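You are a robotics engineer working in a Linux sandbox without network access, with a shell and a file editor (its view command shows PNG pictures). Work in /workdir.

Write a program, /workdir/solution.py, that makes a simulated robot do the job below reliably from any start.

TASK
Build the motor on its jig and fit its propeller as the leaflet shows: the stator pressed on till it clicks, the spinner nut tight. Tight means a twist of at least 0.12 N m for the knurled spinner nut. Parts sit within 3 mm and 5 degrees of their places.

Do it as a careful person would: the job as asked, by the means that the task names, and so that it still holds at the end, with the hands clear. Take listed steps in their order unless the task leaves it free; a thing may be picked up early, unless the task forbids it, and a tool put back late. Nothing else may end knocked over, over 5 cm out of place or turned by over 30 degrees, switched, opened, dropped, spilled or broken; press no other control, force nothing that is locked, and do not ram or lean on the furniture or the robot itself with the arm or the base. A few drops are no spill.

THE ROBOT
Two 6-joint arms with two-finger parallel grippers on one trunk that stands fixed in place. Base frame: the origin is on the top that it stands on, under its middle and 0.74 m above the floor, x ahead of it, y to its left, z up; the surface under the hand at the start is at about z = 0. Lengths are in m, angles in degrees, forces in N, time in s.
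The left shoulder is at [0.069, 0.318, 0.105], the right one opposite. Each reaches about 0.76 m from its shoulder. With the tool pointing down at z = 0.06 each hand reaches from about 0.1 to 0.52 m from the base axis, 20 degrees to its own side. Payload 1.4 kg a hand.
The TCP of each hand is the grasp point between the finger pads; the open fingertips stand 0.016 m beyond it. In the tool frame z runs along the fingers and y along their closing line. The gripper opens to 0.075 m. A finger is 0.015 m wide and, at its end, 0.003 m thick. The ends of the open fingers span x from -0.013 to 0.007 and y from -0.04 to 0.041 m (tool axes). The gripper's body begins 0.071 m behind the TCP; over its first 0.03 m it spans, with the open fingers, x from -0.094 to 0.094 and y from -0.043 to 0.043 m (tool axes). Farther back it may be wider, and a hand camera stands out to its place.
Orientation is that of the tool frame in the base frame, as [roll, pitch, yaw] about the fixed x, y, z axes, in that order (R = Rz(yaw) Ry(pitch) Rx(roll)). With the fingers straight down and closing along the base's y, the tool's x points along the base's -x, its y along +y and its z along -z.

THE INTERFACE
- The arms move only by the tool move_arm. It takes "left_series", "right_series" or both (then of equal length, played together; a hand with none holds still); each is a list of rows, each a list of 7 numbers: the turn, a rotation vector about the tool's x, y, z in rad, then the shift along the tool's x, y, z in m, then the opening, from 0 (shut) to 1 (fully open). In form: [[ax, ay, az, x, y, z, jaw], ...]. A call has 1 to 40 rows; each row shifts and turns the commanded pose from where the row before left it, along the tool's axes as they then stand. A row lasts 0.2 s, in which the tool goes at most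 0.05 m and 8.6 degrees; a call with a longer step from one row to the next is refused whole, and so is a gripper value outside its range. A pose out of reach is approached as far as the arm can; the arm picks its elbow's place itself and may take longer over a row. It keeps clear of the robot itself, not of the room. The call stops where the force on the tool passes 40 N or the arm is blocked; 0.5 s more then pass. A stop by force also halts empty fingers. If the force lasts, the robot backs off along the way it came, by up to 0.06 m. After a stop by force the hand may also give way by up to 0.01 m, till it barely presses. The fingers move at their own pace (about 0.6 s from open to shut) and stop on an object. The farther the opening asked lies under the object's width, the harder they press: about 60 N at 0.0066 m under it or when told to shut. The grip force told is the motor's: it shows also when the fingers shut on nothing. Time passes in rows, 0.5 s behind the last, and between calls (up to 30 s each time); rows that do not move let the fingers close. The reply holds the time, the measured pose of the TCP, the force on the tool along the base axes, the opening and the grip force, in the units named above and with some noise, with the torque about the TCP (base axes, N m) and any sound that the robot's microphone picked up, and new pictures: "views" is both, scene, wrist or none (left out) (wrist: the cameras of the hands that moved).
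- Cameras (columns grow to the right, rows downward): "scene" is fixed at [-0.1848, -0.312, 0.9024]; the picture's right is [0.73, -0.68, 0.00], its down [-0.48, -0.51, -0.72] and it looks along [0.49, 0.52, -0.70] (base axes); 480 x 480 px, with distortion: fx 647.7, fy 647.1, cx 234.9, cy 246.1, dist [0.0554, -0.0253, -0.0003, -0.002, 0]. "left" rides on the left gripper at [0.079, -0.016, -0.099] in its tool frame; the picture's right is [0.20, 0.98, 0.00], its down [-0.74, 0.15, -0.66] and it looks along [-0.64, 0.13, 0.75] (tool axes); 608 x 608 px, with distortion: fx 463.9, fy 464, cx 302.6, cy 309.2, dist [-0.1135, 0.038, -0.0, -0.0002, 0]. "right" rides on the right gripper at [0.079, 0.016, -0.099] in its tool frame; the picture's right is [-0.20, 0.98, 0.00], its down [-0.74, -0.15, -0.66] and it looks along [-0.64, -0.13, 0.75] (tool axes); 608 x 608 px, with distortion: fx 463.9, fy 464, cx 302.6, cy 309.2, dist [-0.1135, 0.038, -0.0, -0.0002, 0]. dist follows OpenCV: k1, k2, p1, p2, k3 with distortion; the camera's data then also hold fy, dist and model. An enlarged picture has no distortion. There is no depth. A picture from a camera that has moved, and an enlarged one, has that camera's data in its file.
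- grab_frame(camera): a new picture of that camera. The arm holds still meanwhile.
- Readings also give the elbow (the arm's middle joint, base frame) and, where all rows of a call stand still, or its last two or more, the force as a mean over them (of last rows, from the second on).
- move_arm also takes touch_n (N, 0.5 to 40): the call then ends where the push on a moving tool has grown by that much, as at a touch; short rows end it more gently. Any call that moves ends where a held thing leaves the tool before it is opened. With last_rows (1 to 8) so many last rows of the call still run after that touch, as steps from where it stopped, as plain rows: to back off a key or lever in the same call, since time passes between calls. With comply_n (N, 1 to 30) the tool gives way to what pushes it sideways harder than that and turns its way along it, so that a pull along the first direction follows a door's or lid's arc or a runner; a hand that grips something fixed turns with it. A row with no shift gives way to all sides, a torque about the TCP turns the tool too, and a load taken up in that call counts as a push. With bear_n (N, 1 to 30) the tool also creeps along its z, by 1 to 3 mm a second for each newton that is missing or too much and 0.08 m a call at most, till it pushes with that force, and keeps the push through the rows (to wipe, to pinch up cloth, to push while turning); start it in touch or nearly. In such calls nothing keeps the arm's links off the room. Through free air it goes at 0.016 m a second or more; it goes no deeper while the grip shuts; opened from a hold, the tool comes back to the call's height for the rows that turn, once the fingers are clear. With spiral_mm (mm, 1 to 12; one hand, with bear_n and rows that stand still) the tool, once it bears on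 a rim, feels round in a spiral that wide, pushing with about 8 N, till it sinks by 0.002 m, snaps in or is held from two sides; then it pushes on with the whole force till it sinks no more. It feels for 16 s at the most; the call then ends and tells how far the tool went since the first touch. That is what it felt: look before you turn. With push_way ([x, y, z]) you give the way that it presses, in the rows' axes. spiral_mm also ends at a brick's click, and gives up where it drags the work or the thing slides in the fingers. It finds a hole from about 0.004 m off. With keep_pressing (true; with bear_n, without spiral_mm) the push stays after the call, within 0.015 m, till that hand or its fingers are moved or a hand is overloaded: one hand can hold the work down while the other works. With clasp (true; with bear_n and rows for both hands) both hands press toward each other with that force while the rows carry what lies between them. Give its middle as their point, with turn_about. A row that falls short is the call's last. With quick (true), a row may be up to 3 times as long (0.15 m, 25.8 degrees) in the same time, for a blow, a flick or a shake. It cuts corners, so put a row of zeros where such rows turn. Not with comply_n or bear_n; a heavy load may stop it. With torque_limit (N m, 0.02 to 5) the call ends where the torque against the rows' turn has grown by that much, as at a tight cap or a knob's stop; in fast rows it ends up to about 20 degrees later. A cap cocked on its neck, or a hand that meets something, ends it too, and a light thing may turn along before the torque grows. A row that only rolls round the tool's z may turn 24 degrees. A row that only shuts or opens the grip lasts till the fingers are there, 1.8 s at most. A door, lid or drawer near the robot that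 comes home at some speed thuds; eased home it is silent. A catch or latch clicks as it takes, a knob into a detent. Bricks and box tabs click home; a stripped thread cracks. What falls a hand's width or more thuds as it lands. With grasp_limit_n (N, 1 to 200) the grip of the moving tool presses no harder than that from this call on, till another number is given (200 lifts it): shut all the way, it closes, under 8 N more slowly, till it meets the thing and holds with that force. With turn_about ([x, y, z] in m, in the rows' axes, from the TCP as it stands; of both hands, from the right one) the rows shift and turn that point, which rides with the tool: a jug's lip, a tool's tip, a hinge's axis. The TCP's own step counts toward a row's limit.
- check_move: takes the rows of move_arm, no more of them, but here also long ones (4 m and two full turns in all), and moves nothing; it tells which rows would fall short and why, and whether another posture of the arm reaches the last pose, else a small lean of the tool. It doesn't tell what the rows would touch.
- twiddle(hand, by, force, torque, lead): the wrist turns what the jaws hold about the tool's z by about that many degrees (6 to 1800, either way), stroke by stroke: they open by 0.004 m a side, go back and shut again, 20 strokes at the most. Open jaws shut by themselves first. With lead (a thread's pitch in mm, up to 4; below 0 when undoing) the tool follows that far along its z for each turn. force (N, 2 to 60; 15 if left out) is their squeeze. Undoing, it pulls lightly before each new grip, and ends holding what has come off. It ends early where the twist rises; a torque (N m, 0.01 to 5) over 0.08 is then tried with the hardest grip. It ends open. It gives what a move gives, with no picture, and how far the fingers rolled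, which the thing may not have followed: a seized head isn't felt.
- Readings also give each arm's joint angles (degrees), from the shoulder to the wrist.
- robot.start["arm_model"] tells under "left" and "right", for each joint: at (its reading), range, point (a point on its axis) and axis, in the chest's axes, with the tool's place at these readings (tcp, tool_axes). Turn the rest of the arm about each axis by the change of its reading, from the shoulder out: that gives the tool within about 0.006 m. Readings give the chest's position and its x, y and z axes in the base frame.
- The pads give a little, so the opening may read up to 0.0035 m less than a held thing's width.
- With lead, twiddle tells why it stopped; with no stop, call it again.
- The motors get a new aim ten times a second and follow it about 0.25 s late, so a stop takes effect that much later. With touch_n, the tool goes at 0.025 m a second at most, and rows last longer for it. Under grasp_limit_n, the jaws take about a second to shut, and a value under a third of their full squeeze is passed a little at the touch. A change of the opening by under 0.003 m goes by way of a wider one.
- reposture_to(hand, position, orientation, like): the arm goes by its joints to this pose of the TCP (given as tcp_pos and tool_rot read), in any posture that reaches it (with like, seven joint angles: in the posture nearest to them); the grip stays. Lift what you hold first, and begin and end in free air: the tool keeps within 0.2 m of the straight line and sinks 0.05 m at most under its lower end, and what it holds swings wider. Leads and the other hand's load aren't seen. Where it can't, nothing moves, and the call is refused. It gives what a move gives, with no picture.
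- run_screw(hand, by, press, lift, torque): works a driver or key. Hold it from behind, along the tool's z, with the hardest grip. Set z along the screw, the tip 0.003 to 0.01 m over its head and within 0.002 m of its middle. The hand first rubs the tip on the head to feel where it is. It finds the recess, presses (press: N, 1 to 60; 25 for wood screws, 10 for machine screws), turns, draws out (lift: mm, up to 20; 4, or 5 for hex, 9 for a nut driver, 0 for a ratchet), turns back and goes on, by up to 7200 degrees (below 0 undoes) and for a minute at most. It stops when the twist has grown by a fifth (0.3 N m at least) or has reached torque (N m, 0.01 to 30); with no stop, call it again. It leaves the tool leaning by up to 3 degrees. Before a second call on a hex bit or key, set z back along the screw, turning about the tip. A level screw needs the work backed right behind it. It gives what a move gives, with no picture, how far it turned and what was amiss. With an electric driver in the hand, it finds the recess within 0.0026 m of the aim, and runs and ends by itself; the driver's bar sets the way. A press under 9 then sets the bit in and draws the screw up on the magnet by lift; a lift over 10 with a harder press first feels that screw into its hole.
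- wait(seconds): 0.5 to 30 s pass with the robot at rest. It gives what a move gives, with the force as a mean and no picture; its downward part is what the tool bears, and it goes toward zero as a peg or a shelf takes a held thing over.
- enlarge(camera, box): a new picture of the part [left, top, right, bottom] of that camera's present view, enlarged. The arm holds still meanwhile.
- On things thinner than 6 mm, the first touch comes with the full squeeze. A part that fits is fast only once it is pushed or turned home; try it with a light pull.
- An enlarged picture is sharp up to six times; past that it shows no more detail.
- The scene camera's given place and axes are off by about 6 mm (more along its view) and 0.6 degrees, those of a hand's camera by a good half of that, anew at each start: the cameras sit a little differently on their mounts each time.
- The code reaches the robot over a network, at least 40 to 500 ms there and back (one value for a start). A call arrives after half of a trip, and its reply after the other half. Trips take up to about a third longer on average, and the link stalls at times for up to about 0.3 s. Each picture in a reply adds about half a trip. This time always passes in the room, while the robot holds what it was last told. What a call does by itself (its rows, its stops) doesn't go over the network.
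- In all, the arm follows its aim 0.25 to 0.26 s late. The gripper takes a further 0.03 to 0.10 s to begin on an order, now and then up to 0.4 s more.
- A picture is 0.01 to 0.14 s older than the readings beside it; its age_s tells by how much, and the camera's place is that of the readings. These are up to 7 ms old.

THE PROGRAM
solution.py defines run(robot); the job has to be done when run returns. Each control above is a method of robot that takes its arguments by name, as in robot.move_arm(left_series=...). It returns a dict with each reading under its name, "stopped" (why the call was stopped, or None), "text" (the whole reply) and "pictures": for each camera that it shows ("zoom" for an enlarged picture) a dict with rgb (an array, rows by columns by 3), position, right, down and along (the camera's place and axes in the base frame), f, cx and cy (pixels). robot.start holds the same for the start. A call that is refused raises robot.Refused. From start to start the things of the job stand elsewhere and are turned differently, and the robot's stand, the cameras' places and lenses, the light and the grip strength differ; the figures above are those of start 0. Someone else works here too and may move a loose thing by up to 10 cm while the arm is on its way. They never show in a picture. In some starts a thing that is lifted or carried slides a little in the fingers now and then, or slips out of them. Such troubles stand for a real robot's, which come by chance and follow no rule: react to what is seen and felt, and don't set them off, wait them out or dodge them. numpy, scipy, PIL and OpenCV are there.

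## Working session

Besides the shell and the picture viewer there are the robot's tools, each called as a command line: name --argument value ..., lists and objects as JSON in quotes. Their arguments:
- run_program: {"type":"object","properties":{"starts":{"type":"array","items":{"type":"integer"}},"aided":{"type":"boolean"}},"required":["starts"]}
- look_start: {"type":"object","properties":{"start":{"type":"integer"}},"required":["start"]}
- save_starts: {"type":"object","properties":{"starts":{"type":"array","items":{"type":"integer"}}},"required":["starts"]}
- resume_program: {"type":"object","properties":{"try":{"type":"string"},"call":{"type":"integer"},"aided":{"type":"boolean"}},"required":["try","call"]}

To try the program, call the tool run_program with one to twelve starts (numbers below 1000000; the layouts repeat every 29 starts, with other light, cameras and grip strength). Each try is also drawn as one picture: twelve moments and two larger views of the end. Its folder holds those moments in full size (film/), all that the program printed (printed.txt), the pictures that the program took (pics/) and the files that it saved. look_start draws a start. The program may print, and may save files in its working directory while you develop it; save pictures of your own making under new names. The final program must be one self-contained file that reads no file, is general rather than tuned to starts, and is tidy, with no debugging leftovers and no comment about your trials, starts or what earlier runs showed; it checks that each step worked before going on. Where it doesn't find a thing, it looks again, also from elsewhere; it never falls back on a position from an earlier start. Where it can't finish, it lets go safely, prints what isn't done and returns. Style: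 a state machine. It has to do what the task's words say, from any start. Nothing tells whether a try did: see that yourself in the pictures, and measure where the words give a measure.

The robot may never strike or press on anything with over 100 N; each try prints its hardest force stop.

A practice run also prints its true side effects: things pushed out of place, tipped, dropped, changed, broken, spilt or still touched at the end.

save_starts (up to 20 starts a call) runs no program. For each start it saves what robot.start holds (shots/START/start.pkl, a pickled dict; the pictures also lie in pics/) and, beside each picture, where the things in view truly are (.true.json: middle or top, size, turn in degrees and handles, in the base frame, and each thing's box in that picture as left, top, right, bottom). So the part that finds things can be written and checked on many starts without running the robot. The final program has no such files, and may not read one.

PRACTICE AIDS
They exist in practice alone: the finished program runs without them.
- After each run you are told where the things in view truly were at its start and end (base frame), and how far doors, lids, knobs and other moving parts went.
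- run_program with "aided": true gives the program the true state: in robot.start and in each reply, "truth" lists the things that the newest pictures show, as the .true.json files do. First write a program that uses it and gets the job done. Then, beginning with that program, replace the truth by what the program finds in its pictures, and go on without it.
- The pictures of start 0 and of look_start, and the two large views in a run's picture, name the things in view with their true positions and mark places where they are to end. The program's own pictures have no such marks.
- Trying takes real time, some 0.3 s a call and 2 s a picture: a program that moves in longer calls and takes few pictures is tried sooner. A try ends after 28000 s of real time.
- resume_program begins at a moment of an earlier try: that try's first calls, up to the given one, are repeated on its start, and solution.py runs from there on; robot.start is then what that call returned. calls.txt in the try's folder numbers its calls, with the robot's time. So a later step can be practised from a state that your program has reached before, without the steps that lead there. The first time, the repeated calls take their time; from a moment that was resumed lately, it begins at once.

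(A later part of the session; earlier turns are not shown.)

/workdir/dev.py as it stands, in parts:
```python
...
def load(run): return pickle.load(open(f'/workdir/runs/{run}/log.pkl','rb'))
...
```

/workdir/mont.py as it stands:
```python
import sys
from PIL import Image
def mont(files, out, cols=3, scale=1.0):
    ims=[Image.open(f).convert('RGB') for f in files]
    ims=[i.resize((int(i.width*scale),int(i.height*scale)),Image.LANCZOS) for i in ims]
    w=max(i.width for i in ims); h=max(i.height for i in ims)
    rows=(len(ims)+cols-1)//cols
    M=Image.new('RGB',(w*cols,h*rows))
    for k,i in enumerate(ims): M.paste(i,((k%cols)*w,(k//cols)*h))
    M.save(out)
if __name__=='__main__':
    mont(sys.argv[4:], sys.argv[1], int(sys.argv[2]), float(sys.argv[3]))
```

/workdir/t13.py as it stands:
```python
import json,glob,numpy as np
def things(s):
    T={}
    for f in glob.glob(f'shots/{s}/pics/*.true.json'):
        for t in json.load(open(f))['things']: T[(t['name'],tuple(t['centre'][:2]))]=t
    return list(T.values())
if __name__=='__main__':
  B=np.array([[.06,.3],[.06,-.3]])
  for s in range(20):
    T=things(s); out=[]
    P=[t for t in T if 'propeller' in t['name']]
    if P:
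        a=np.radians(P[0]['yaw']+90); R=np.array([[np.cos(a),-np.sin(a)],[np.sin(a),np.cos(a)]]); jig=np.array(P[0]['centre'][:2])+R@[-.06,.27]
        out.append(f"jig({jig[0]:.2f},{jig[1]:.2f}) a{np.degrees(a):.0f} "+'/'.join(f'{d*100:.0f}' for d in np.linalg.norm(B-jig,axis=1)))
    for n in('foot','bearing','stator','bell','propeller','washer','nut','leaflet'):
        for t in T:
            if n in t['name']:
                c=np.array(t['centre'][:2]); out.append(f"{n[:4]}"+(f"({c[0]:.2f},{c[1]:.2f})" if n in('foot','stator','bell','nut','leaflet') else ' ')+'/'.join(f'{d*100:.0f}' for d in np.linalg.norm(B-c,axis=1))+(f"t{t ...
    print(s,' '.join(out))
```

```bash
cd /workdir && cat dv.py && for s in 22 24; do echo "--- $s"; grep -v -E "route|about|reply" runs/035_start$s/out.txt | awk '/bell/{f=1} f' | head -70 | cut -c1-200; done
```

```text
import pickle, sys, time, json, glob
from PIL import Image
for f in sorted(glob.glob('/workdir/src/[a-f]_*.py')): exec(open(f).read())
np.set_printoptions(precision=2, suppress=True, linewidth=200)
def mm(v): return np.round(np.asarray(v)*1e3,1)
def ax(F): return np.round(F[:2,2]/DEG,1)
def sheet(ims,out,cols,scale=1.0):
    ims=[Image.fromarray(i).resize((int(608*scale),int(608*scale*i.shape[0]/i.shape[1])),Image.LANCZOS) for i in ims]
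    w=ims[0].width; h=max(i.height for i in ims); M=Image.new('RGB',(w*cols,h*((len(ims)+cols-1)//cols)))
    for k,i in enumerate(ims): M.paste(i,((k%cols)*w,(k//cols)*h))
    M.save(out)
def draw(view,items,screens=(),text='',gain=1.0):
    im=np.clip(view.rgb*gain,0,255).astype(np.uint8)
    for k,(shape,frame) in enumerate(items):
        for p in Trace(view,shape,frame,screens).pixels: cv2.circle(im,tuple(int(round(c*16)) for c in p),14,[(255,0,255),(0,255,0),(0,200,255),(255,255,0)][k%4],-1,cv2.LINE_AA,4)
    cv2.putText(im,text,(5,18),0,0.6,(255,255,255),2); return im
def snapview(f):
    d=pickle.load(open(f,'rb'))
    return View(dict(rgb=d['rgb'],f=d['focal'][0],fy=d['focal'][1],cx=d['centre'][0]+.5,cy=d['centre'][1]+.5,dist=d['dist']),d['frame']),d
def picview(f,frame=None):
    j=json.load(open(f.replace('.png','.json'))); j['rgb']=np.array(Image.open(f).convert('RGB')); return View(j,frame)
KINDS={k.name:k for k in (JIG,SEAT)+PARTS}
--- 22
 676.2 == FIND rotor bell
 686.3 == FIND rotor bell
 690.6 == FIND rotor bell
 696.9 == FIND rotor bell
 696.9 == INSPECT rotor bell
 696.9    grasp by left direct True roll 0 lean 0 strip 
 707.2    #135 rotor bell [256.9  19.   -0.9] tilt [1.3 0.6] yaw 18.8 sup 0.34 moved [-0.2  0.1 -0.8]
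 707.2    #136 rotor bell [256.9  19.1  -0.3] tilt [0.9 0.9] yaw 18.8 sup 0.36 moved [-0.2  0.2 -0.2]
 707.2 == FIND rotor bell
 716.0 == FIND rotor bell
 726.1 == FIND rotor bell
 739.7 == FIND rotor bell
 739.7 == INSPECT rotor bell
 739.7    grasp by left direct True roll 0 lean 0 strip 
 749.2    #141 rotor bell [251.5  27.3   2.6] tilt [12.6 -9.2] yaw 19.8 sup 0.75 moved [-2.6  5.5 -0. ]
 749.2    grasp by left direct False roll 40 lean 0 strip 
 749.2 == GRASP rotor bell
 756.7    #142 rotor bell [251.4  26.7   3.8] tilt [12.9 -9.4] yaw 20.0 sup 0.81 moved [-0.  -0.6  1.2]
 760.2    #143 rotor bell [250.2  25.8   4.1] tilt [12.8 -9.5] yaw 19.8 sup 0.79 moved [-1.3 -0.9  0.3]
 763.8    #144 rotor bell [250.3  25.4   4.3] tilt [12.8 -9.5] yaw 19.8 sup 0.76 moved [ 0.1 -0.3  0.2]
 768.1    closed [ 5.   1.2 28.2] w 53.9 58.7
 769.8    #145 rotor bell [248.4  28.8  14.4] tilt [ 13.7 -10.2] yaw 20.4 sup 0.72 moved [0.2 2.1 0. ]
 769.8 == RELAY rotor bell
 780.4    #146 rotor bell [119.7   0.6  74.4] tilt [ 0.2 -0.1] yaw -45.2 sup 0.75 moved [-0.1  0.2  0. ]
 794.2 == INSPECT rotor bell
 794.2    grasp by left direct True roll 30 lean -3 strip 
 798.9    #148 rotor bell [123.4  20.3   3.1] tilt [0.7 0.7] yaw 16.0 sup 0.82 moved [-0.7  0.2  0.7]
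 798.9    grasp by left direct True roll 30 lean 0 strip 
 798.9 == GRASP rotor bell
 804.5    #149 rotor bell [121.7  18.    3.6] tilt [0.5 1.1] yaw 15.6 sup 0.87 moved [-1.7 -2.3  0.5]
 808.3    #150 rotor bell [121.4  18.    3.9] tilt [0.4 1.1] yaw 15.9 sup 0.81 moved [-0.3  0.   0.3]
 811.5    #151 rotor bell [121.   18.    3.9] tilt [0.4 1.1] yaw 15.8 sup 0.81 moved [-0.4 -0.  -0. ]
 815.1    closed [ 0.4 -0.7 33.8] w 53.0 58.9
 816.8    #152 rotor bell [120.7  21.2  13.8] tilt [ 1.2 -2.1] yaw 40.6 sup 0.33 moved [-0.1  0.4  0. ]
 816.8 == FIT rotor bell
 824.4    #153 rotor bell [275.9 249.4  77.3] tilt [ 0.7 -1.3] yaw 51.1 sup 0.32 moved [-0.1  0.2  0.7]
 824.4    #154 jig with the foot [276.6 249.8  -0.2] tilt [ 0.1 -0.3] yaw 90.3 sup 0.77 moved [ 0.2 -0.2 -0.3]
 824.4 REL rotor bell [-0.1  0.7 76.9] [0.3 0.1] yaw -40.2 hold [ 0.4  0.  33.8] [0.5 1.1] lag [-0.7 -0.3 -0.4] F [2.1, 0.4, 1.7]
 832.1    #155 rotor bell [275.6 249.8  65.6] tilt [ 1.1 -1.7] yaw 51.1 sup 0.35 moved [-0.2  0.1  0.2]
 832.1    #156 jig with the foot [276.5 250.1  -0.2] tilt [ 0.1 -0.3] yaw 90.5 sup 0.73 moved [-0.1  0.3  0. ]
 832.1 REL rotor bell [-0.2  0.8 65.6] [-0.2  0.2] yaw -40.0 hold [ 0.4  0.  33.8] [0.5 1.1] lag [-1.1 -0.7  0.2] F [0.8, -0.3, 0.6]
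 838.5    #157 rotor bell [276.8 249.2  53.2] tilt [-0.  -1.8] yaw 76.0 sup 0.34 moved [-0.1  0.1  1.5]
 838.5    #158 jig with the foot [276.6 249.7  -0.4] tilt [ 0.1 -0.3] yaw 90.5 sup 0.73 moved [ 0.1 -0.4 -0.2]
 838.5 REL rotor bell [-0.4 -0.3 52.1] [-0.2  0.2] yaw -40.0 hold [ 0.4  0.  33.8] [0.5 1.1] lag [-0.5 -1.4  1. ] F [-1.0, 0.5, 0.3]
 843.4    #159 rotor bell [276.9 249.5  46.8] tilt [-0.4 -1.7] yaw 50.9 sup 0.32 moved [-0.1  0.1  1.7]
 843.4    #160 jig with the foot [276.8 249.8  -1. ] tilt [ 0.1 -0.2] yaw 90.5 sup 0.76 moved [ 0.2  0.1 -0.6]
 843.4 REL rotor bell [-0.3 -0.1 46.1] [-0.2  0.4] yaw -40.0 hold [ 0.4  0.  33.8] [0.5 1.1] lag [-0.6 -1.1 12.5] F [0.9, 0.4, 10.6]
 851.0    #161 rotor bell [276.6 249.9  45.4] tilt [ 0.5 -2. ] yaw 70.4 sup 0.32 moved [-0.3  0.2  0.5]
 851.0    #162 jig with the foot [276.9 250.   -1.1] tilt [-0.  -0.2] yaw 90.6 sup 0.75 moved [ 0.1  0.1 -0.2]
 851.0 REL rotor bell [-0.1 -0.  46. ] [-0.5  0.7] yaw -40.1 hold [ 0.4  0.  33.8] [0.5 1.1] lag [-1.  -0.9 15.9] F [0.1, -1.0, 12.9]
 858.5    #163 rotor bell [276.6 249.6  45.7] tilt [-0.2 -2. ] yaw 51.2 sup 0.32 moved [-0.2  0.2  1.1]
 858.5    #164 jig with the foot [276.8 249.6  -1.4] tilt [ 0.  -0.2] yaw 90.4 sup 0.75 moved [-0.1 -0.4 -0.2]
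 858.5 REL rotor bell [-0.1  0.1 45.9] [-0.4  0.9] yaw -40.2 hold [ 0.4  0.  33.8] [0.5 1.1] lag [-1.2 -1.2 18.7] F [0.4, -0.5, 16.3]
 865.8    #165 rotor bell [276.5 249.9  44.9] tilt [ 0.1 -2.1] yaw 70.4 sup 0.33 moved [-0.3  0.2  0.9]
 865.8    #166 jig with the foot [276.8 249.7  -1.8] tilt [ 0.  -0.1] yaw 90.5 sup 0.76 moved [ 0.   0.1 -0.5]
 865.8 REL rotor bell [ 0.   0.  45.8] [-0.5  1.1] yaw -40.1 hold [ 0.4  0.  33.8] [0.5 1.1] lag [-1.3 -0.9 22.3] F [2.3, -1.8, 18.7]
 871.7 !! TROUBLE FIT the rotor bell does not go home 
 871.7 == RECOVER rotor bell
 876.5 == CHECK rotor bell
 879.7    #167 jig with the foot [276.4 248.8   0.1] tilt [ 0.2 -0.1] yaw 90.3 sup 0.53 moved [-0.5 -0.9  2. ]
 879.7    #168 rotor bell [276.5 248.7  36.3] tilt [-0.   0.2] yaw 110.5 sup 0.87 moved [-0.  -0.1 -0.8]
 879.7    #169 rotor bell [276.4 248.7  36.4] tilt [0.  0.2] yaw 110.5 sup 0.86 moved [-0.1 -0.  -5.8]
 879.7    #170 rotor bell [276.1 249.1  46.4] tilt [ 1.4 -1.1] yaw 70.1 sup 0.36 moved [-0.4  0.3 -0.8]
 879.7    #171 rotor bell [275.1 251.3  51.1] tilt [-0.8 -1.3] yaw 70.0 sup 0.24 moved [-1.5  2.5 -1. ]
 879.7    #172 rotor bell [274.9 251.1  56.2] tilt [ 0.1 -0.4] yaw 78.2 sup 0.19 moved [-1.7  2.4 -0.9]
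 879.7    #173 rotor bell [275.4 250.9  61. ] tilt [-0.6 -0.2] yaw 90.7 sup 0.16 moved [-1.2  2.2 -1.1]
 879.7 == FIND propeller
 879.7 == INSPECT propeller
 879.7    grasp by left direct True roll -39 lean 0 strip 
 887.4    #175 propeller [338.6 -26.6  16.7] tilt [-0.6  1.6] yaw 0.2 sup 0.9 moved [ 0.3 -0.6 -1.3]
--- 24
 718.8 == FIND rotor bell
 733.2 == FIND rotor bell
 743.8 == FIND rotor bell
 743.8 == INSPECT rotor bell
 743.8    grasp by left direct True roll 50 lean 9 strip 
 755.4    #139 rotor bell [ 217.1 -138.9   -0.8] tilt [-2.2  1.4] yaw 43.6 sup 0.27 moved [-3.7 -1.2 -2.8]
 755.4    #140 rotor bell [ 216.8 -139.5   -2.2] tilt [-1.   1.2] yaw 42.5 sup 0.28 moved [-4.1 -1.9 -4.2]
 755.4 == FIND rotor bell
 764.6 == FIND rotor bell
 773.1 == FIND rotor bell
 778.5 == FIND rotor bell
 796.6 == FIND rotor bell
 803.1 == FIND rotor bell
 811.3 == FIND rotor bell
 818.0 == FIND rotor bell
 818.0 == INSPECT rotor bell
 818.0    grasp by left direct True roll 20 lean 9 strip 
 831.1    #149 rotor bell [ 220.1 -139.7    2.2] tilt [-4.6  3.2] yaw 43.0 sup 0.26 moved [ 5.3 -7.3 -7.9]
 831.1    #150 rotor bell [ 219.9 -141.3   -0.9] tilt [-3.6  3.1] yaw 42.8 sup 0.3 moved [  5.2  -9.  -11. ]
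 831.1 == FIND rotor bell
 842.0 == FIND rotor bell
 849.0 == FIND rotor bell
 853.5 == FIND rotor bell
 859.0 == FIND rotor bell
 871.5 == FIND rotor bell
 881.5 == FIND rotor bell
 899.2 == FIND rotor bell
 918.5 == FIND rotor bell
 934.9 == FIND rotor bell
 934.9 == INSPECT rotor bell
 934.9    grasp by left direct True roll 0 lean 9 strip 
 940.3    #161 rotor bell [ 220.8 -137.    -1.1] tilt [-5.4 -0.6] yaw 41.5 sup 0.28 moved [-1.7  5.1  1.8]
 940.3    #162 rotor bell [ 220.9 -137.2   -0.7] tilt [-5.7  0.2] yaw 44.1 sup 0.29 moved [-1.6  4.8  2.2]
 940.3 == FIND rotor bell
 950.6 == FIND rotor bell
 957.7 == FIND rotor bell
 965.1 == FIND rotor bell
 978.9 == FIND rotor bell
 983.6 == FIND rotor bell
 988.3 == FIND rotor bell
1003.0 == FIND rotor bell
1018.5 == FIND rotor bell
1024.9 == FIND rotor bell
1024.9 !! TROUBLE FIND the rotor bell is not to be found 
1024.9 == FINISH rotor bell
1035.1 END cpu 136 rss 625
```

```bash
cd /workdir && ls shots | tr '\n' ' '; echo; ls shots/24 shots/24/pics 2>/dev/null; cat t40.py | head -60; ls runs/035_start25 | head -8; ls runs/035_start25 | grep -v "^s[0-9]"
```

```text
0 1 10 11 12 13 14 15 16 17 18 19 2 3 4 5 6 7 8 9 
exec(open("t32.py").read().rsplit("if __name__",1)[0])
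exec(open('t13.py').read().split("if __name__")[0])
def setup(s):
    T=things(s); P=[t for t in T if 'propeller' in t['name']][0]
    a=np.radians(P['yaw']+90); R=np.array([[np.cos(a),-np.sin(a)],[np.sin(a),np.cos(a)]]); jig=np.array(P['centre'][:2])+R@[-.06,.27]
    arms=[FakeArm('left'),FakeArm('right')]; plan=Planner(arms); plan.jig=upright(*jig,0,a)
    loc=carry(inverse(plan.jig),CELLS.reshape(-1,3)).reshape(CELLS.shape)
    on=(loc[...,1]>-0.66)&(loc[...,1]<0.75)&(loc[...,0]<0.40)&(loc[...,0]>-0.45)
    b=plan.bench; b.weight[:]=1; b.mat[:]=on; b.bare=on.copy(); b.fence=b.trace_fence()
    L=[t for t in T if 'leaflet' in t['name']]
    plan.T=T; plan.L=L
    B,H=sorted(arms,key=lambda a:apart(a.base,plan.jig[:3,3]))
    return plan,B,H
if __name__=='__main__':
  for s in range(20):
    plan,B,H=setup(s)
    if s in(1,13,4): print(plan.L)
    for a in plan.arms: a._tool=plan.berth(a)
    t=time.time(); H.opening=WEDGE_OPENING
    yaw,(lean,f,l)=plan.bracing(H,B); c=plan.jig[:3,3]
    print(s,mm(c[:2]),B.side,'berth',[round(a.polar(a.tool)[0]/DEG) for a in plan.arms],'turn',round((yaw-H.azimuth(c))/DEG),'lean',round(lean/DEG),'window',round((f-yaw)/DEG),round((l-yaw)/DEG),'slack',round(H.slack(plan.wedge(yaw))),'low',mm(H.lowest(plan.wedge(yaw))),'free',np.round(np.array(plan.free_stroke(B))/DEG),round(time.time()-t,1))
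calls.txt
film
film.png
out.txt
pics
printed.txt
s001.jpg
s002.jpg
calls.txt
film
film.png
out.txt
pics
printed.txt
solution.py
```

```bash
cd /workdir && for s in 23 25; do echo "--- $s"; grep -v -E "route|about|reply|REL " runs/035_start$s/out.txt | grep -B14 -A6 -E "TROUBLE" | head -120 | cut -c1-170; done
```

```text
--- 23
 195.9 == SURVEY motor foot
 205.9 == SURVEY motor foot
 210.6 == SURVEY motor foot
 223.9 == SURVEY motor foot
 235.6 == SURVEY motor foot
 235.6 == FIND motor foot
 235.6 == INSPECT motor foot
 235.6    grasp by left direct True roll 10 lean 0 strip 
 235.6    viewpoint cost right 5.9
 244.7    #26 motor foot [273.9 516.6   1.6] tilt [ 0.4 -1. ] yaw 20.4 sup 0.93 moved [-0.3 -0.3  0.7]
 244.7    grasp by left direct True roll 20 lean 0 strip 
 244.7 == GRASP motor foot
 250.3    #27 motor foot [273.5 509.4   8.1] tilt [ 0.4 -1.1] yaw 20.6 sup 0.02 moved [-0.4 -7.3  6.6]
 250.3    #28 motor foot [289.2 526.2  11.4] tilt [ 0.5 -1. ] yaw 19.4 sup 0.03 moved [15.2  9.5  9.8]
 250.3 !! TROUBLE GRASP the motor foot is not to be seen where it should be 
 250.3 == RECOVER motor foot
 256.9 == FIND motor foot
 256.9 == INSPECT motor foot
 256.9    grasp by left direct True roll -80 lean 0 strip 
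 260.5    #30 motor foot [281.3 513.1  10. ] tilt [ 0.4 -1.1] yaw 20.4 sup 0.0 moved [ 7.4 -3.6  8.4]
 260.5    #31 motor foot [266.7 492.7  -0.4] tilt [ 0.4 -1. ] yaw -4.2 sup 0.08 moved [ -7.2 -23.9  -1.9]
--
 466.1 == FIND bearing
 472.1 == FIND bearing
 472.1 == INSPECT bearing
 472.1    grasp by left direct True roll 53 lean 0 strip 1.5557816231230728
 472.1    viewpoint cost right 6.5
 479.9    #95 bearing [359.7 518.4  12.7] tilt [-8.5 33.6] yaw 5.5 sup 0.93 moved [ 0.1 -1.7  2.2]
 479.9    grasp by left direct False roll 54 lean 0 strip 1.56343981244249
 479.9 == GRASP bearing
 485.8    #96 bearing [359.3 520.4  12.9] tilt [-8.7 33.4] yaw 5.5 sup 0.8 moved [-0.4  2.   0.2]
 488.6    #97 bearing [359.5 520.3  12.6] tilt [-8.9 34.2] yaw 5.6 sup 0.78 moved [ 0.2 -0.1 -0.4]
 504.4    #98 bearing [360.3 519.   12.1] tilt [-8.5 33.5] yaw 5.5 sup 0.78 moved [ 0.9 -1.3 -0.5]
 507.3    closed [ 2.9  0.  14.7] w 18.1 53.0
 508.9    #99 bearing [358.3 516.7  22.4] tilt [-9.2 33.6] yaw 5.6 sup 0.55 moved [0.5 0.1 0.3]
 508.9 == RELAY bearing
 513.8 !! TROUBLE RELAY the left arm was stopped: stopped in row 11 (left hand): the held thing left the tool; the commanded pose is now the measured one 
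 513.8 == RECOVER bearing
 518.2 == FIND bearing
 521.7 == FIND bearing
 554.8 == FIND bearing
 559.2 == FIND bearing
 566.1 == FIND bearing
--
 683.0    #131 bearing [365.2 453.   25.3] tilt [-10.8 -30.4] yaw -4.9 sup 0.27 moved [  2.3 -10.4  22.8]
 683.0    #132 bearing [362.9 460.7  10.8] tilt [  9.8 -11.9] yaw 0.7 sup 0.22 moved [ 0.  -2.7  8.4]
 683.0 == FIND bearing
 691.3 == FIND bearing
 696.1 == FIND bearing
 696.1 == INSPECT bearing
 696.1    grasp by left direct True roll 61 lean 0 strip 1.5402987364054725
 705.9    #136 bearing [349.7 457.6  48.8] tilt [-20.3  18.2] yaw 0.9 sup 0.44 moved [-0.8 -0.6  4.5]
 705.9    #137 bearing [350.  457.5  48.2] tilt [-19.4  20.5] yaw 1.8 sup 0.43 moved [-0.5 -0.7  4. ]
 705.9 == FIND bearing
 714.7 == FIND bearing
 719.1 == FIND bearing
 723.7 == FIND bearing
 730.0 == FIND bearing
 730.0 !! TROUBLE FIND the bearing is not to be found 
 730.0 == FINISH bearing
 740.8 END cpu 138 rss 622
--- 25
 760.1    #145 rotor bell [235.  209.2   0.6] tilt [  4.  -13.3] yaw 31.6 sup 0.8 moved [-0.6 -0.1  0.2]
 763.5    #146 rotor bell [235.2 209.    0.5] tilt [  3.9 -13.3] yaw 31.5 sup 0.81 moved [ 0.2 -0.1 -0.2]
 766.6    #147 rotor bell [235.2 208.6   0.5] tilt [  3.9 -13.3] yaw 31.4 sup 0.83 moved [ 0.  -0.4  0.1]
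 769.8    closed [-1.1  1.3 30.7] w 53.8 49.7
 771.3    #148 rotor bell [231.4 210.4  10.4] tilt [  4.2 -14.6] yaw 24.0 sup 0.26 moved [-1.7  3.5 -0.1]
 771.3    #149 rotor bell [230.9 213.5   7.9] tilt [  4.3 -12.5] yaw 36.7 sup 0.29 moved [-2.2  6.7 -2.7]
 771.3    #150 rotor bell [238.8 214.1  25.1] tilt [-35.5 -29.1] yaw 60.1 sup 0.23 moved [-7.3  2.2  7.1]
 771.3    #151 rotor bell [238.7 214.2  13.9] tilt [-23.9 -24.1] yaw 33.4 sup 0.25 moved [-4.5  3.5 -0.8]
 771.3    #152 rotor bell [238.9 215.7  12. ] tilt [-15.3 -21.9] yaw 32.4 sup 0.28 moved [-1.   6.3 -0.5]
 771.3    #153 rotor bell [234.1 213.8  11.5] tilt [ -4.6 -17.2] yaw 30.6 sup 0.31 moved [-2.3  5.7  0.4]
 771.3    #154 rotor bell [225.7 208.6  16.3] tilt [14.8 -8.3] yaw 31.7 sup 0.28 moved [-4.1  3.1  5.5]
 771.3    #155 rotor bell [221.3 207.3  12.4] tilt [24.7 -4.9] yaw 58.0 sup 0.27 moved [-4.9  3.2  0.7]
 771.3    #156 rotor bell [230.2 207.5   8.7] tilt [35.6 -3. ] yaw 47.4 sup 0.2 moved [ 7.5  4.8 -4.9]
 771.3    #157 rotor bell [223.4 204.4  16.2] tilt [45.   1.7] yaw -3.6 sup 0.22 moved [ 4.   3.  -0.2]
 771.3 !! TROUBLE GRASP the rotor bell is not to be seen between the fingers 
 771.3 == RECOVER rotor bell
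 780.7 == RELAY rotor bell
 790.7    #158 rotor bell [163.3  22.2  73.3] tilt [-0.8  0.1] yaw -67.5 sup 0.24 moved [ 3.3  1.8 -1.3]
 790.7    #159 rotor bell [164.4  22.9  73.1] tilt [2.  1.6] yaw -54.2 sup 0.32 moved [ 4.4  2.5 -1.4]
 790.7    #160 rotor bell [169.8  11.8  81. ] tilt [-16.2  37.3] yaw -41.8 sup 0.24 moved [ 3.4  4.  -0.6]
 790.7    #161 rotor bell [170.6  11.7  83.8] tilt [-14.5  30.9] yaw -55.2 sup 0.19 moved [6.1 1.1 5.4]
--
 808.1 == INSPECT rotor bell
 808.1    grasp by left direct True roll 0 lean 0 strip 
 812.1    #169 rotor bell [146.9  18.9   0.9] tilt [4.3 5.3] yaw 0.3 sup 0.34 moved [-0.5 -0.1  1.5]
 812.1    #170 rotor bell [146.9  18.7   1. ] tilt [4.3 5.4] yaw 0.3 sup 0.35 moved [-0.5 -0.2  1.6]
 812.1 == FIND rotor bell
 820.0 == FIND rotor bell
 820.0 == INSPECT rotor bell
 820.0    grasp by left direct True roll -39 lean 0 strip 
 825.9    #173 rotor bell [142.5  19.4   5. ] tilt [14.4  4.7] yaw -1.4 sup 0.8 moved [-5.3 -0.3  0.6]
 825.9    grasp by left direct False roll 1 lean 0 strip 
 825.9 == GRASP rotor bell
 829.8    #174 rotor bell [142.1  20.2   4.9] tilt [14.5  4.8] yaw -1.4 sup 0.8 moved [-0.4  0.8 -0.2]
 832.9    #175 rotor bell [143.1  20.6   4.9] tilt [14.4  4.7] yaw -1.1 sup 0.8 moved [1.  0.3 0. ]
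 841.3    #176 rotor bell [141.8  19.8   5.1] tilt [14.4  4.8] yaw -1.3 sup 0.78 moved [-1.2 -0.8  0.2]
 844.4 !! TROUBLE GRASP the fingers did not close on the rotor bell 
 844.4 == RECOVER rotor bell
 848.0 == FIND rotor bell
 848.0 == INSPECT rotor bell
 848.0    grasp by right direct False roll 29 lean 0 strip 
 861.1    #178 rotor bell [147.1  24.1  -2.2] tilt [13.5  4.1] yaw -0.1 sup 0.82 moved [ 4.6  4.7 -7.2]
 861.1    grasp by right direct False roll 9 lean 0 strip 
--
 866.3    #179 rotor bell [148.6  24.3  -2. ] tilt [13.7  3.9] yaw -0.6 sup 0.8 moved [1.5 0.3 0.2]
 869.2    #180 rotor bell [147.7  25.   -1.8] tilt [13.8  4. ] yaw -0.4 sup 0.76 moved [-1.   0.7  0.2]
 871.9    #181 rotor bell [148.1  25.   -1.8] tilt [13.8  3.9] yaw -0.4 sup 0.74 moved [0.5 0.  0. ]
 874.9    closed [ 3.2  0.8 31.9] w 53.5 54.2
 876.5    #182 rotor bell [146.   20.    5.5] tilt [13.7  5.3] yaw 13.2 sup 0.23 moved [-2.3 -1.3  0.2]
 876.5    #183 rotor bell [142.2  22.3   3.6] tilt [12.4  5. ] yaw 5.7 sup 0.29 moved [-6.1  1.  -1.7]
 876.5    #184 rotor bell [142.7  31.   13.8] tilt [ 10.7 -37.7] yaw -12.8 sup 0.23 moved [-7.2 -6.7  4.1]
 876.5    #185 rotor bell [145.8  37.1   8. ] tilt [ 10.5 -28.5] yaw -6.0 sup 0.22 moved [-3.7  3.5  0.9]
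 876.5    #186 rotor bell [142.1  31.8   6. ] tilt [ 15.  -17.6] yaw -1.5 sup 0.2 moved [-7.   2.5  0.4]
 876.5    #187 rotor bell [145.8  28.3  -0.2] tilt [ 9.8 -3.9] yaw 8.5 sup 0.23 moved [-2.9  3.2 -5.2]
 876.5    #188 rotor bell [143.   16.3  11.6] tilt [12.  15.7] yaw -2.8 sup 0.27 moved [-4.9 -1.3  5.3]
 876.5    #189 rotor bell [142.1  12.8   8.5] tilt [15.2 26.9] yaw -7.2 sup 0.25 moved [-5.4 -1.1  0.3]
 876.5    #190 rotor bell [142.1   9.   16. ] tilt [17.  36.5] yaw -10.1 sup 0.26 moved [-5.1 -1.3  4.9]
 876.5    #191 rotor bell [141.8   8.   11.2] tilt [18.9 44.6] yaw 4.1 sup 0.33 moved [-5.1  0.6 -3.8]
 876.5 !! TROUBLE GRASP the rotor bell is not to be seen between the fingers 
 876.5 == RECOVER rotor bell
 883.9 == RELAY rotor bell
 890.4    #192 rotor bell [136.2 -79.5  74.7] tilt [0.9 0.9] yaw -12.8 sup 0.2 moved [-3.   0.6 -0.3]
 890.4    #193 rotor bell [133.7 -77.8  71.3] tilt [-0.4  1.2] yaw -7.7 sup 0.31 moved [-5.5  2.3 -3.7]
 890.4    #194 rotor bell [133.6 -72.1  85.1] tilt [-10.2 -39.4] yaw -4.8 sup 0.19 moved [-9.8 -7.4  3.9]
 890.4    #195 rotor bell [140.2 -62.3  75.4] tilt [ -6.9 -32.1] yaw -18.1 sup 0.22 moved [-2.6  6.3 -2.8]
--
1078.8    #259 red washer [377.7 403.5   8. ] tilt [41.4 -1.1] yaw 1.0 sup 0.94 moved [-1.3 -1.2  0.4]
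1081.2    #260 red washer [377.6 403.8   8.4] tilt [41.4 -1.1] yaw 1.0 sup 0.94 moved [-0.1  0.3  0.4]
1088.5    #261 red washer [377.4 404.    7.7] tilt [41.5 -1. ] yaw 0.8 sup 0.93 moved [-0.2  0.1 -0.7]
1095.7    closed [-0.6  5.8 12.8] w 23.6 54.9
1097.2    #262 red washer [372.  404.4  10.6] tilt [25.3 17.5] yaw -5.5 sup 0.11 moved [1.6 0.1 1.7]
1097.2    #263 red washer [378.9 397.    4.2] tilt [11.7 26.6] yaw -3.9 sup 0.27 moved [ 8.5 -7.3 -4.7]
1097.2    #264 red washer [375.9 403.4  11.3] tilt [23.  13.3] yaw -3.1 sup 0.24 moved [ 5.4 -0.5  1.7]
1097.2    #265 red washer [374.5 401.2   9.8] tilt [43.2 21.6] yaw -30.7 sup 0.25 moved [ 4.1 -2.7  0.4]
1097.2    #266 red washer [375.4 400.7   7.1] tilt [41.9 14.6] yaw -21.1 sup 0.23 moved [ 4.9 -3.3 -2.1]
1097.2    #267 red washer [373.8 404.8  14.3] tilt [40.7  7.6] yaw -11.0 sup 0.2 moved [3.4 0.7 5.3]
1097.2    #268 red washer [374.6 405.7  13.4] tilt [40.6 -7.8] yaw 10.6 sup 0.21 moved [4.2 1.3 4.6]
1097.2    #269 red washer [375.3 404.1   8.5] tilt [ 27.4 -13.5] yaw 3.2 sup 0.2 moved [ 4.9 -0.5 -0.2]
1097.2    #270 red washer [375.4 404.3   8.5] tilt [ 25.7 -14. ] yaw 3.5 sup 0.2 moved [ 5.  -0.6 -0.3]
1097.2    #271 red washer [371.4 413.4  14. ] tilt [ -3.7 -31.9] yaw -0.1 sup 0.19 moved [1.  8.3 5.2]
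1097.2 !! TROUBLE GRASP the red washer is not to be seen between the fingers 
1097.2 == RECOVER red washer
1107.0 == RELAY red washer
1109.0 !! TROUBLE RELAY the left arm was stopped: stopped in row 3 (left hand): the force on the tool passed its limit at 46 N (the readings are from after the stop); the
1109.0 == RECOVER red washer
1113.4 == FIND red washer
1118.5 == FIND red washer
1121.9 == FIND red washer
1125.8 == FIND red washer
1129.8 == FIND red washer
1137.7 == FIND red washer
1143.5 == FIND red washer
1148.3 == FIND red washer
1160.4 == FIND red washer
1170.6 == FIND red washer
1170.6 == INSPECT red washer
1170.6    grasp by left direct True roll 68 lean 0 strip 1.5051099113172215
1170.6    viewpoint cost right 4.2
1175.8    #282 red washer [380.7 403.7   7.8] tilt [43.6 10. ] yaw 0.9 sup 0.71 moved [-10.1  -8.2  10.6]
1175.8    grasp by left direct False roll 70 lean 0 strip 1.5319519277151785
1175.8 == GRASP red washer
1185.4    #283 red washer [382.2 408.4   7.5] tilt [-17.2 -25.3] yaw -3.6 sup 0.18 moved [ 1.5  4.8 -0.3]
1185.4    #284 red washer [371.  377.   28.7] tilt [13.2 28.2] yaw -4.4 sup 0.24 moved [ -9.6 -26.6  20.9]
1185.4 !! TROUBLE GRASP the red washer is not to be seen where it should be 
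1185.4 == RECOVER red washer
1191.7 == FIND red washer
1191.7 == INSPECT red washer
1191.7    grasp by left direct False roll -95 lean 0 strip 1.5319519277151785
1191.7    viewpoint cost right 4.6
1195.9    #286 red washer [381.1 405.3   7.6] tilt [40.4 -9. ] yaw 10.0 sup 0.69 moved [ 0.4  1.6 -0.2]
1195.9    grasp by left direct False roll -95 lean 0 strip 1.530964019077246
1195.9 == GRASP red washer
1202.4    #287 red washer [377.1 403.    7.2] tilt [31.6 15.4] yaw -4.7 sup 0.24 moved [-4.  -2.3 -0.4]
1202.4    #288 red washer [363.9 402.6  23.6] tilt [-11.5 -31.1] yaw -5.2 sup 0.3 moved [-17.2  -2.7  16. ]
1202.4 !! TROUBLE GRASP the red washer is not to be seen where it should be 
1202.4 == RECOVER red washer
1208.6 == FIND red washer
1208.6 == INSPECT red washer
1208.6    grasp by left direct False roll 85 lean 0 strip 1.530964019077246
1216.4    #290 red washer [374.6 411.9   4.1] tilt [-2.3 11.9] yaw -0.1 sup 0.18 moved [-6.5  6.6 -3.5]
```

save_starts --starts '[20,21,22,23,24,25,26,27,28]'

```text
shots/20: start.pkl, pics/000_scene.true.json, pics/000_right.true.json, pics/000_left.true.json
shots/21: start.pkl, pics/000_scene.true.json, pics/000_right.true.json, pics/000_left.true.json
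shots/22: start.pkl, pics/000_scene.true.json, pics/000_right.true.json, pics/000_left.true.json
shots/23: start.pkl, pics/000_scene.true.json, pics/000_right.true.json, pics/000_left.true.json
shots/24: start.pkl, pics/000_scene.true.json, pics/000_right.true.json, pics/000_left.true.json
shots/25: start.pkl, pics/000_scene.true.json, pics/000_right.true.json, pics/000_left.true.json
shots/26: start.pkl, pics/000_scene.true.json, pics/000_right.true.json, pics/000_left.true.json
shots/27: start.pkl, pics/000_scene.true.json, pics/000_right.true.json, pics/000_left.true.json
shots/28: start.pkl, pics/000_scene.true.json, pics/000_right.true.json, pics/000_left.true.json
```

```bash
cd /workdir && python3 mont.py /tmp/m.png 3 0.8 runs/035_start25/s257.jpg runs/035_start25/s259.jpg runs/035_start25/s261.jpg runs/035_start23/s095.jpg runs/035_start23/s098.jpg runs/035_start23/s099.jpg
```

```text
(no output)
```

View /tmp/m.png

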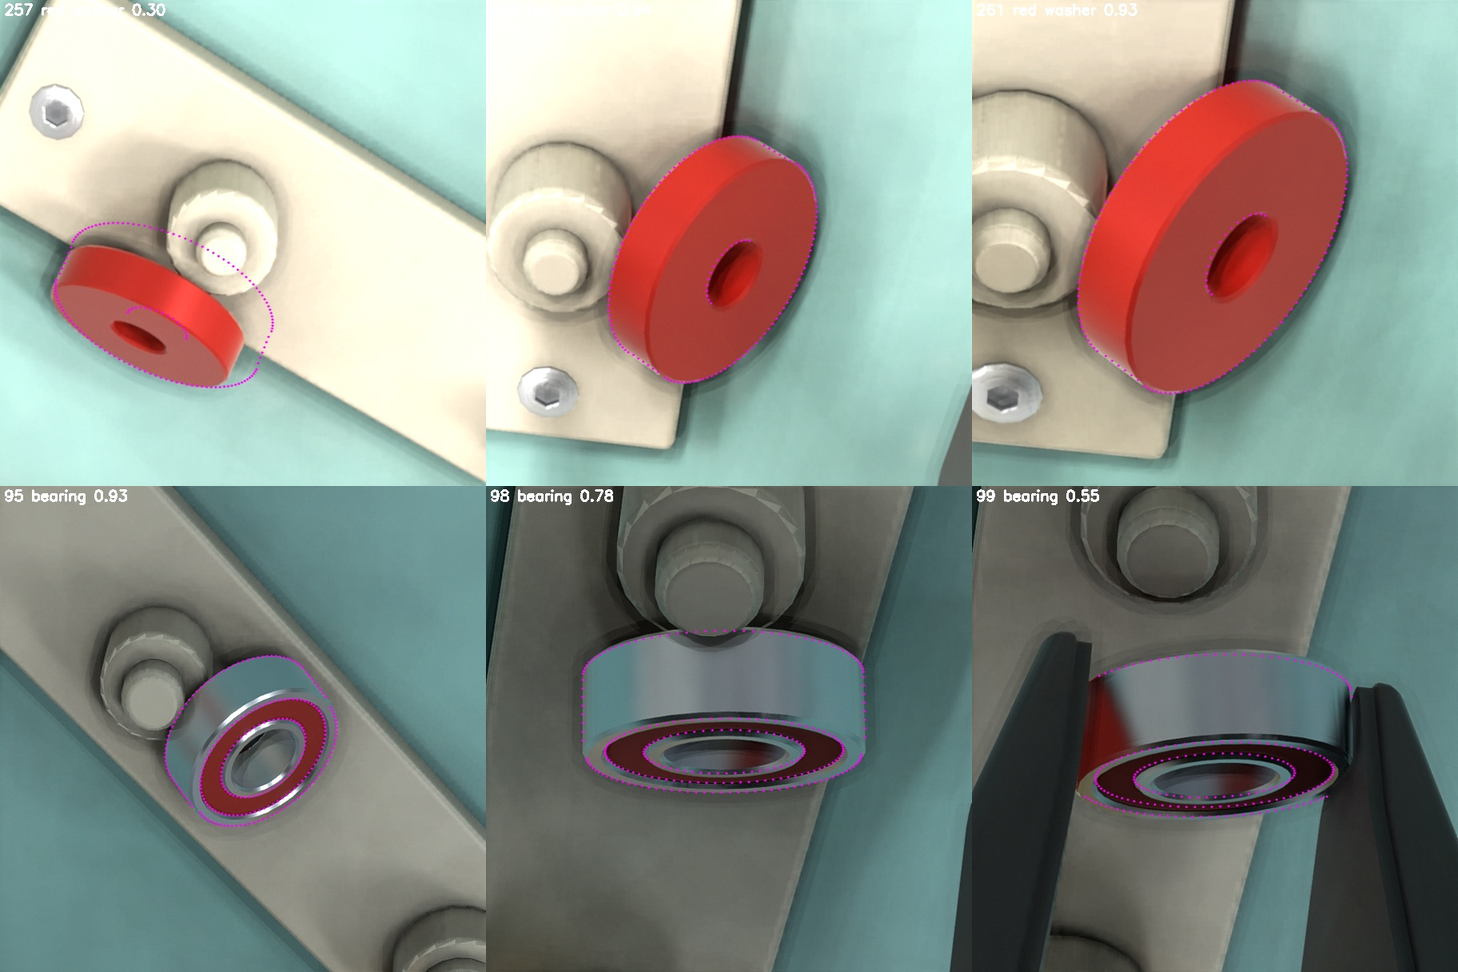

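```bash
cd /workdir && python3 - <<'E'
import json,glob
for s in list(range(0,29)):
    T={}
    for f in glob.glob(f'shots/{s}/pics/*.true.json'):
        d=json.load(open(f))
        d=d if isinstance(d,list) else d.get('things',d)
        for t in d: T[t['name']]=t
    if s==24:
        for t in T.values(): print({k:v for k,v in t.items() if k!='box'})
    out=[]
    for n,t in T.items():
        c=t.get('centre') or t.get('top')
        if any(k in n for k in ('bearing','spacer','washer','bell','nut','stator','foot')):
            out.append(f"{n.split()[-1][:4]}({c[0]:.2f},{c[1]:.2f},{c[2]*1e3:.0f})")
    print(s,' '.join(out))
E
```

```text
0 foot(0.28,0.70,14) bear(0.37,0.51,17) spac(0.37,0.56,18) bell(0.29,0.45,27) wash(0.37,0.46,17) stat(0.22,0.23,7) nut(0.47,0.10,13)
1 foot(0.03,0.14,14) bear(0.32,0.11,17) spac(0.32,0.16,18) bell(0.15,-0.11,27) wash(0.32,0.06,17) stat(0.24,0.12,7) nut(0.21,-0.39,13)
2 foot(0.17,0.05,14) bear(0.37,0.16,17) spac(0.37,0.21,18) bell(0.51,-0.26,27) wash(0.37,0.11,17) stat(0.35,0.05,7) nut(0.25,-0.15,13)
3 foot(0.12,0.58,14) bear(0.32,0.46,17) spac(0.32,0.51,18) bell(0.40,0.17,27) wash(0.32,0.41,17) stat(0.41,0.56,7) nut(0.39,0.23,13)
4 foot(0.24,0.07,14) bear(0.37,0.13,8) spac(0.37,0.21,18) bell(0.47,-0.06,27) wash(0.37,0.11,17) stat(0.16,-0.21,7) nut(0.34,-0.16,13)
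5 foot(0.14,0.16,14) bear(0.37,0.26,17) spac(0.37,0.33,13) bell(0.30,0.18,27) wash(0.37,0.21,17) stat(0.19,-0.04,7) nut(0.34,-0.32,13)
6 foot(0.02,0.12,14) bear(0.32,0.11,17) spac(0.32,0.16,18) bell(0.25,-0.24,27) wash(0.32,0.06,17) stat(0.13,-0.02,7) nut(0.35,-0.21,13)
7 foot(0.15,0.12,14) bear(0.37,0.31,17) spac(0.37,0.36,18) bell(0.53,-0.20,27) wash(0.37,0.26,17) stat(0.43,0.07,7) nut(0.40,-0.00,13)
8 foot(0.21,0.11,14) bear(0.36,0.07,8) spac(0.37,0.11,18) bell(0.45,-0.09,27) wash(0.37,0.01,17) stat(0.17,-0.21,7)
9 foot(0.12,0.51,14) bear(0.27,0.41,17) spac(0.27,0.46,18) bell(0.35,-0.01,27) wash(0.27,0.36,17) stat(0.28,0.62,7) nut(0.28,0.09,13)
10 foot(0.28,-0.03,14) bear(0.37,0.06,17) spac(0.37,0.10,14) bell(0.17,-0.14,27) wash(0.37,0.01,17) stat(0.16,-0.03,7) nut(0.16,-0.49,13)
11 foot(0.20,0.12,14) bear(0.37,0.26,17) spac(0.37,0.33,9) bell(0.23,-0.26,27) wash(0.37,0.21,17) stat(0.18,-0.07,7) nut(0.33,-0.16,13)
12 foot(0.23,0.57,14) bear(0.37,0.41,17) spac(0.37,0.46,18) bell(0.45,-0.01,27) wash(0.37,0.36,17) stat(0.23,0.31,7) nut(0.19,-0.04,13)
13 foot(0.42,0.40,14) bear(0.51,0.21,17) spac(0.55,0.24,18) bell(0.39,0.17,27) wash(0.48,0.17,17) stat(0.32,0.22,7) nut(0.10,0.07,13)
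14 foot(0.25,0.18,14) bear(0.37,0.16,17) spac(0.37,0.21,18) bell(0.19,-0.05,27) wash(0.37,0.11,17) stat(0.42,-0.13,7) nut(0.34,-0.20,13)
15 foot(0.16,0.48,14) bear(0.32,0.41,17) spac(0.32,0.46,18) bell(0.10,-0.03,27) wash(0.32,0.36,17) stat(0.14,0.38,7) nut(0.40,0.11,13)
16 foot(0.17,-0.05,14) bear(0.37,0.16,17) spac(0.37,0.21,18) bell(0.46,-0.24,27) wash(0.37,0.11,17) nut(0.23,-0.15,13)
17 foot(0.20,0.16,14) bear(0.37,0.26,17) spac(0.37,0.31,18) bell(0.14,-0.01,27) wash(0.37,0.22,12) stat(0.28,-0.05,7) nut(0.23,-0.29,13)
18 foot(0.10,0.56,14) bear(0.36,0.48,8) spac(0.37,0.51,18) bell(0.18,0.07,27) wash(0.37,0.41,17) stat(0.19,0.21,7) nut(0.45,0.12,13)
19 foot(0.42,0.49,14) bear(0.32,0.46,17) spac(0.32,0.51,18) bell(0.41,0.27,27) wash(0.32,0.42,12) stat(0.16,0.45,7) nut(0.19,-0.07,13)
20 foot(0.23,0.53,14) bear(0.37,0.47,8) spac(0.37,0.51,18) bell(0.45,0.21,27) wash(0.37,0.41,17) stat(0.19,0.24,7) nut(0.57,-0.04,13)
21 foot(0.15,0.10,14) bear(0.37,0.16,17) spac(0.37,0.21,18) bell(0.41,-0.05,27) wash(0.37,0.11,17) stat(0.17,-0.12,7) nut(0.13,-0.22,13)
22 foot(0.20,0.55,14) bear(0.32,0.47,13) spac(0.32,0.51,18) bell(0.26,0.03,28) wash(0.32,0.41,17) stat(0.15,0.41,7) nut(0.29,-0.11,13)
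23 foot(0.28,0.52,14) bear(0.36,0.52,13) spac(0.37,0.56,18) bell(0.25,0.23,27) wash(0.37,0.46,17) stat(0.45,0.46,7)
{'name': 'motor foot', 'centre': [0.239, 0.393, 0.014], 'size': [0.079, 0.079, 0.028], 'yaw': -88.0, 'tilt': 0, 'foot_top_z': [0.0, 0.028]}
{'name': 'ball bearing', 'centre': [0.368, 0.259, 0.017], 'size': [0.019, 0.019, 0.006], 'yaw': -90.0, 'tilt': 0, 'foot_top_z': [0.014, 0.02]}
{'name': 'brass spacer', 'centre': [0.371, 0.327, 0.013], 'size': [0.019, 0.019, 0.008], 'yaw': -89.0, 'tilt': 34, 'foot_top_z': [0.004, 0.023]}
{'name': 'rotor bell', 'centre': [0.22, -0.129, 0.028], 'size': [0.054, 0.054, 0.054], 'yaw': 48.0, 'tilt': 18, 'foot_top_z': [-0.009, 0.066]}
{'name': 'black propeller', 'centre': [0.388, -0.22, 0.019], 'size': [0.254, 0.026, 0.01], 'yaw': -90.0, 'tilt': 0, 'foot_top_z': [0.014, 0.024]}
{'name': 'red washer', 'centre': [0.371, 0.221, 0.012], 'size': [0.022, 0.022, 0.005], 'yaw': -84.0, 'tilt': 30, 'foot_top_z': [0.003, 0.022]}
{'name': 'copper wound stator', 'centre': [0.213, 0.033, 0.007], 'size': [0.045, 0.045, 0.014], 'yaw': -56.0, 'tilt': 0, 'foot_top_z': [0.0, 0.014]}
{'name': 'ear defenders', 'centre': [0.618, 0.53, 0.041], 'size': [0.126, 0.191, 0.082], 'yaw': -70.0, 'tilt': 0, 'foot_top_z': [0.0, 0.082], 'handles': [[0.702, 0.561, 0.017]]}
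{'name': 'leaflet', 'centre': [0.526, 0.011, 0.133], 'size': [0.42, 0.193, 0.265], 'yaw': -93.0, 'tilt': 0, 'foot_top_z': [0.0, 0.265]}
{'name': 'sticky notes', 'centre': [0.658, -0.42, 0.005], 'size': [0.076, 0.076, 0.01], 'yaw': -78.0, 'tilt': 0, 'foot_top_z': [0.0, 0.01]}
24 foot(0.24,0.39,14) bear(0.37,0.26,17) spac(0.37,0.33,13) bell(0.22,-0.13,28) wash(0.37,0.22,12) stat(0.21,0.03,7)
25 foot(0.49,0.49,14) bear(0.36,0.45,13) spac(0.37,0.49,13) bell(0.24,0.20,27) wash(0.37,0.41,17) stat(0.18,0.49,7) nut(0.43,0.05,13)
26 foot(0.22,0.38,14) bear(0.37,0.37,12) spac(0.37,0.41,18) bell(0.44,0.07,27) wash(0.37,0.31,17) stat(0.21,0.24,7) nut(0.28,0.06,13)
27 foot(0.17,0.23,14) bear(0.37,0.26,17) spac(0.37,0.29,14) bell(0.20,-0.01,27) wash(0.37,0.21,17) stat(0.36,-0.04,7) nut(0.44,-0.25,13)
28 foot(0.15,0.02,14) bear(0.37,0.17,13) spac(0.37,0.21,18) bell(0.42,0.03,27) wash(0.37,0.12,12) stat(0.26,0.13,7) nut(0.33,-0.19,13)
```

```bash
cd /workdir && python3 mont.py /tmp/m.png 3 1.0 shots/2[0-8]/pics/000_scene.png
```

```text
(no output)
```

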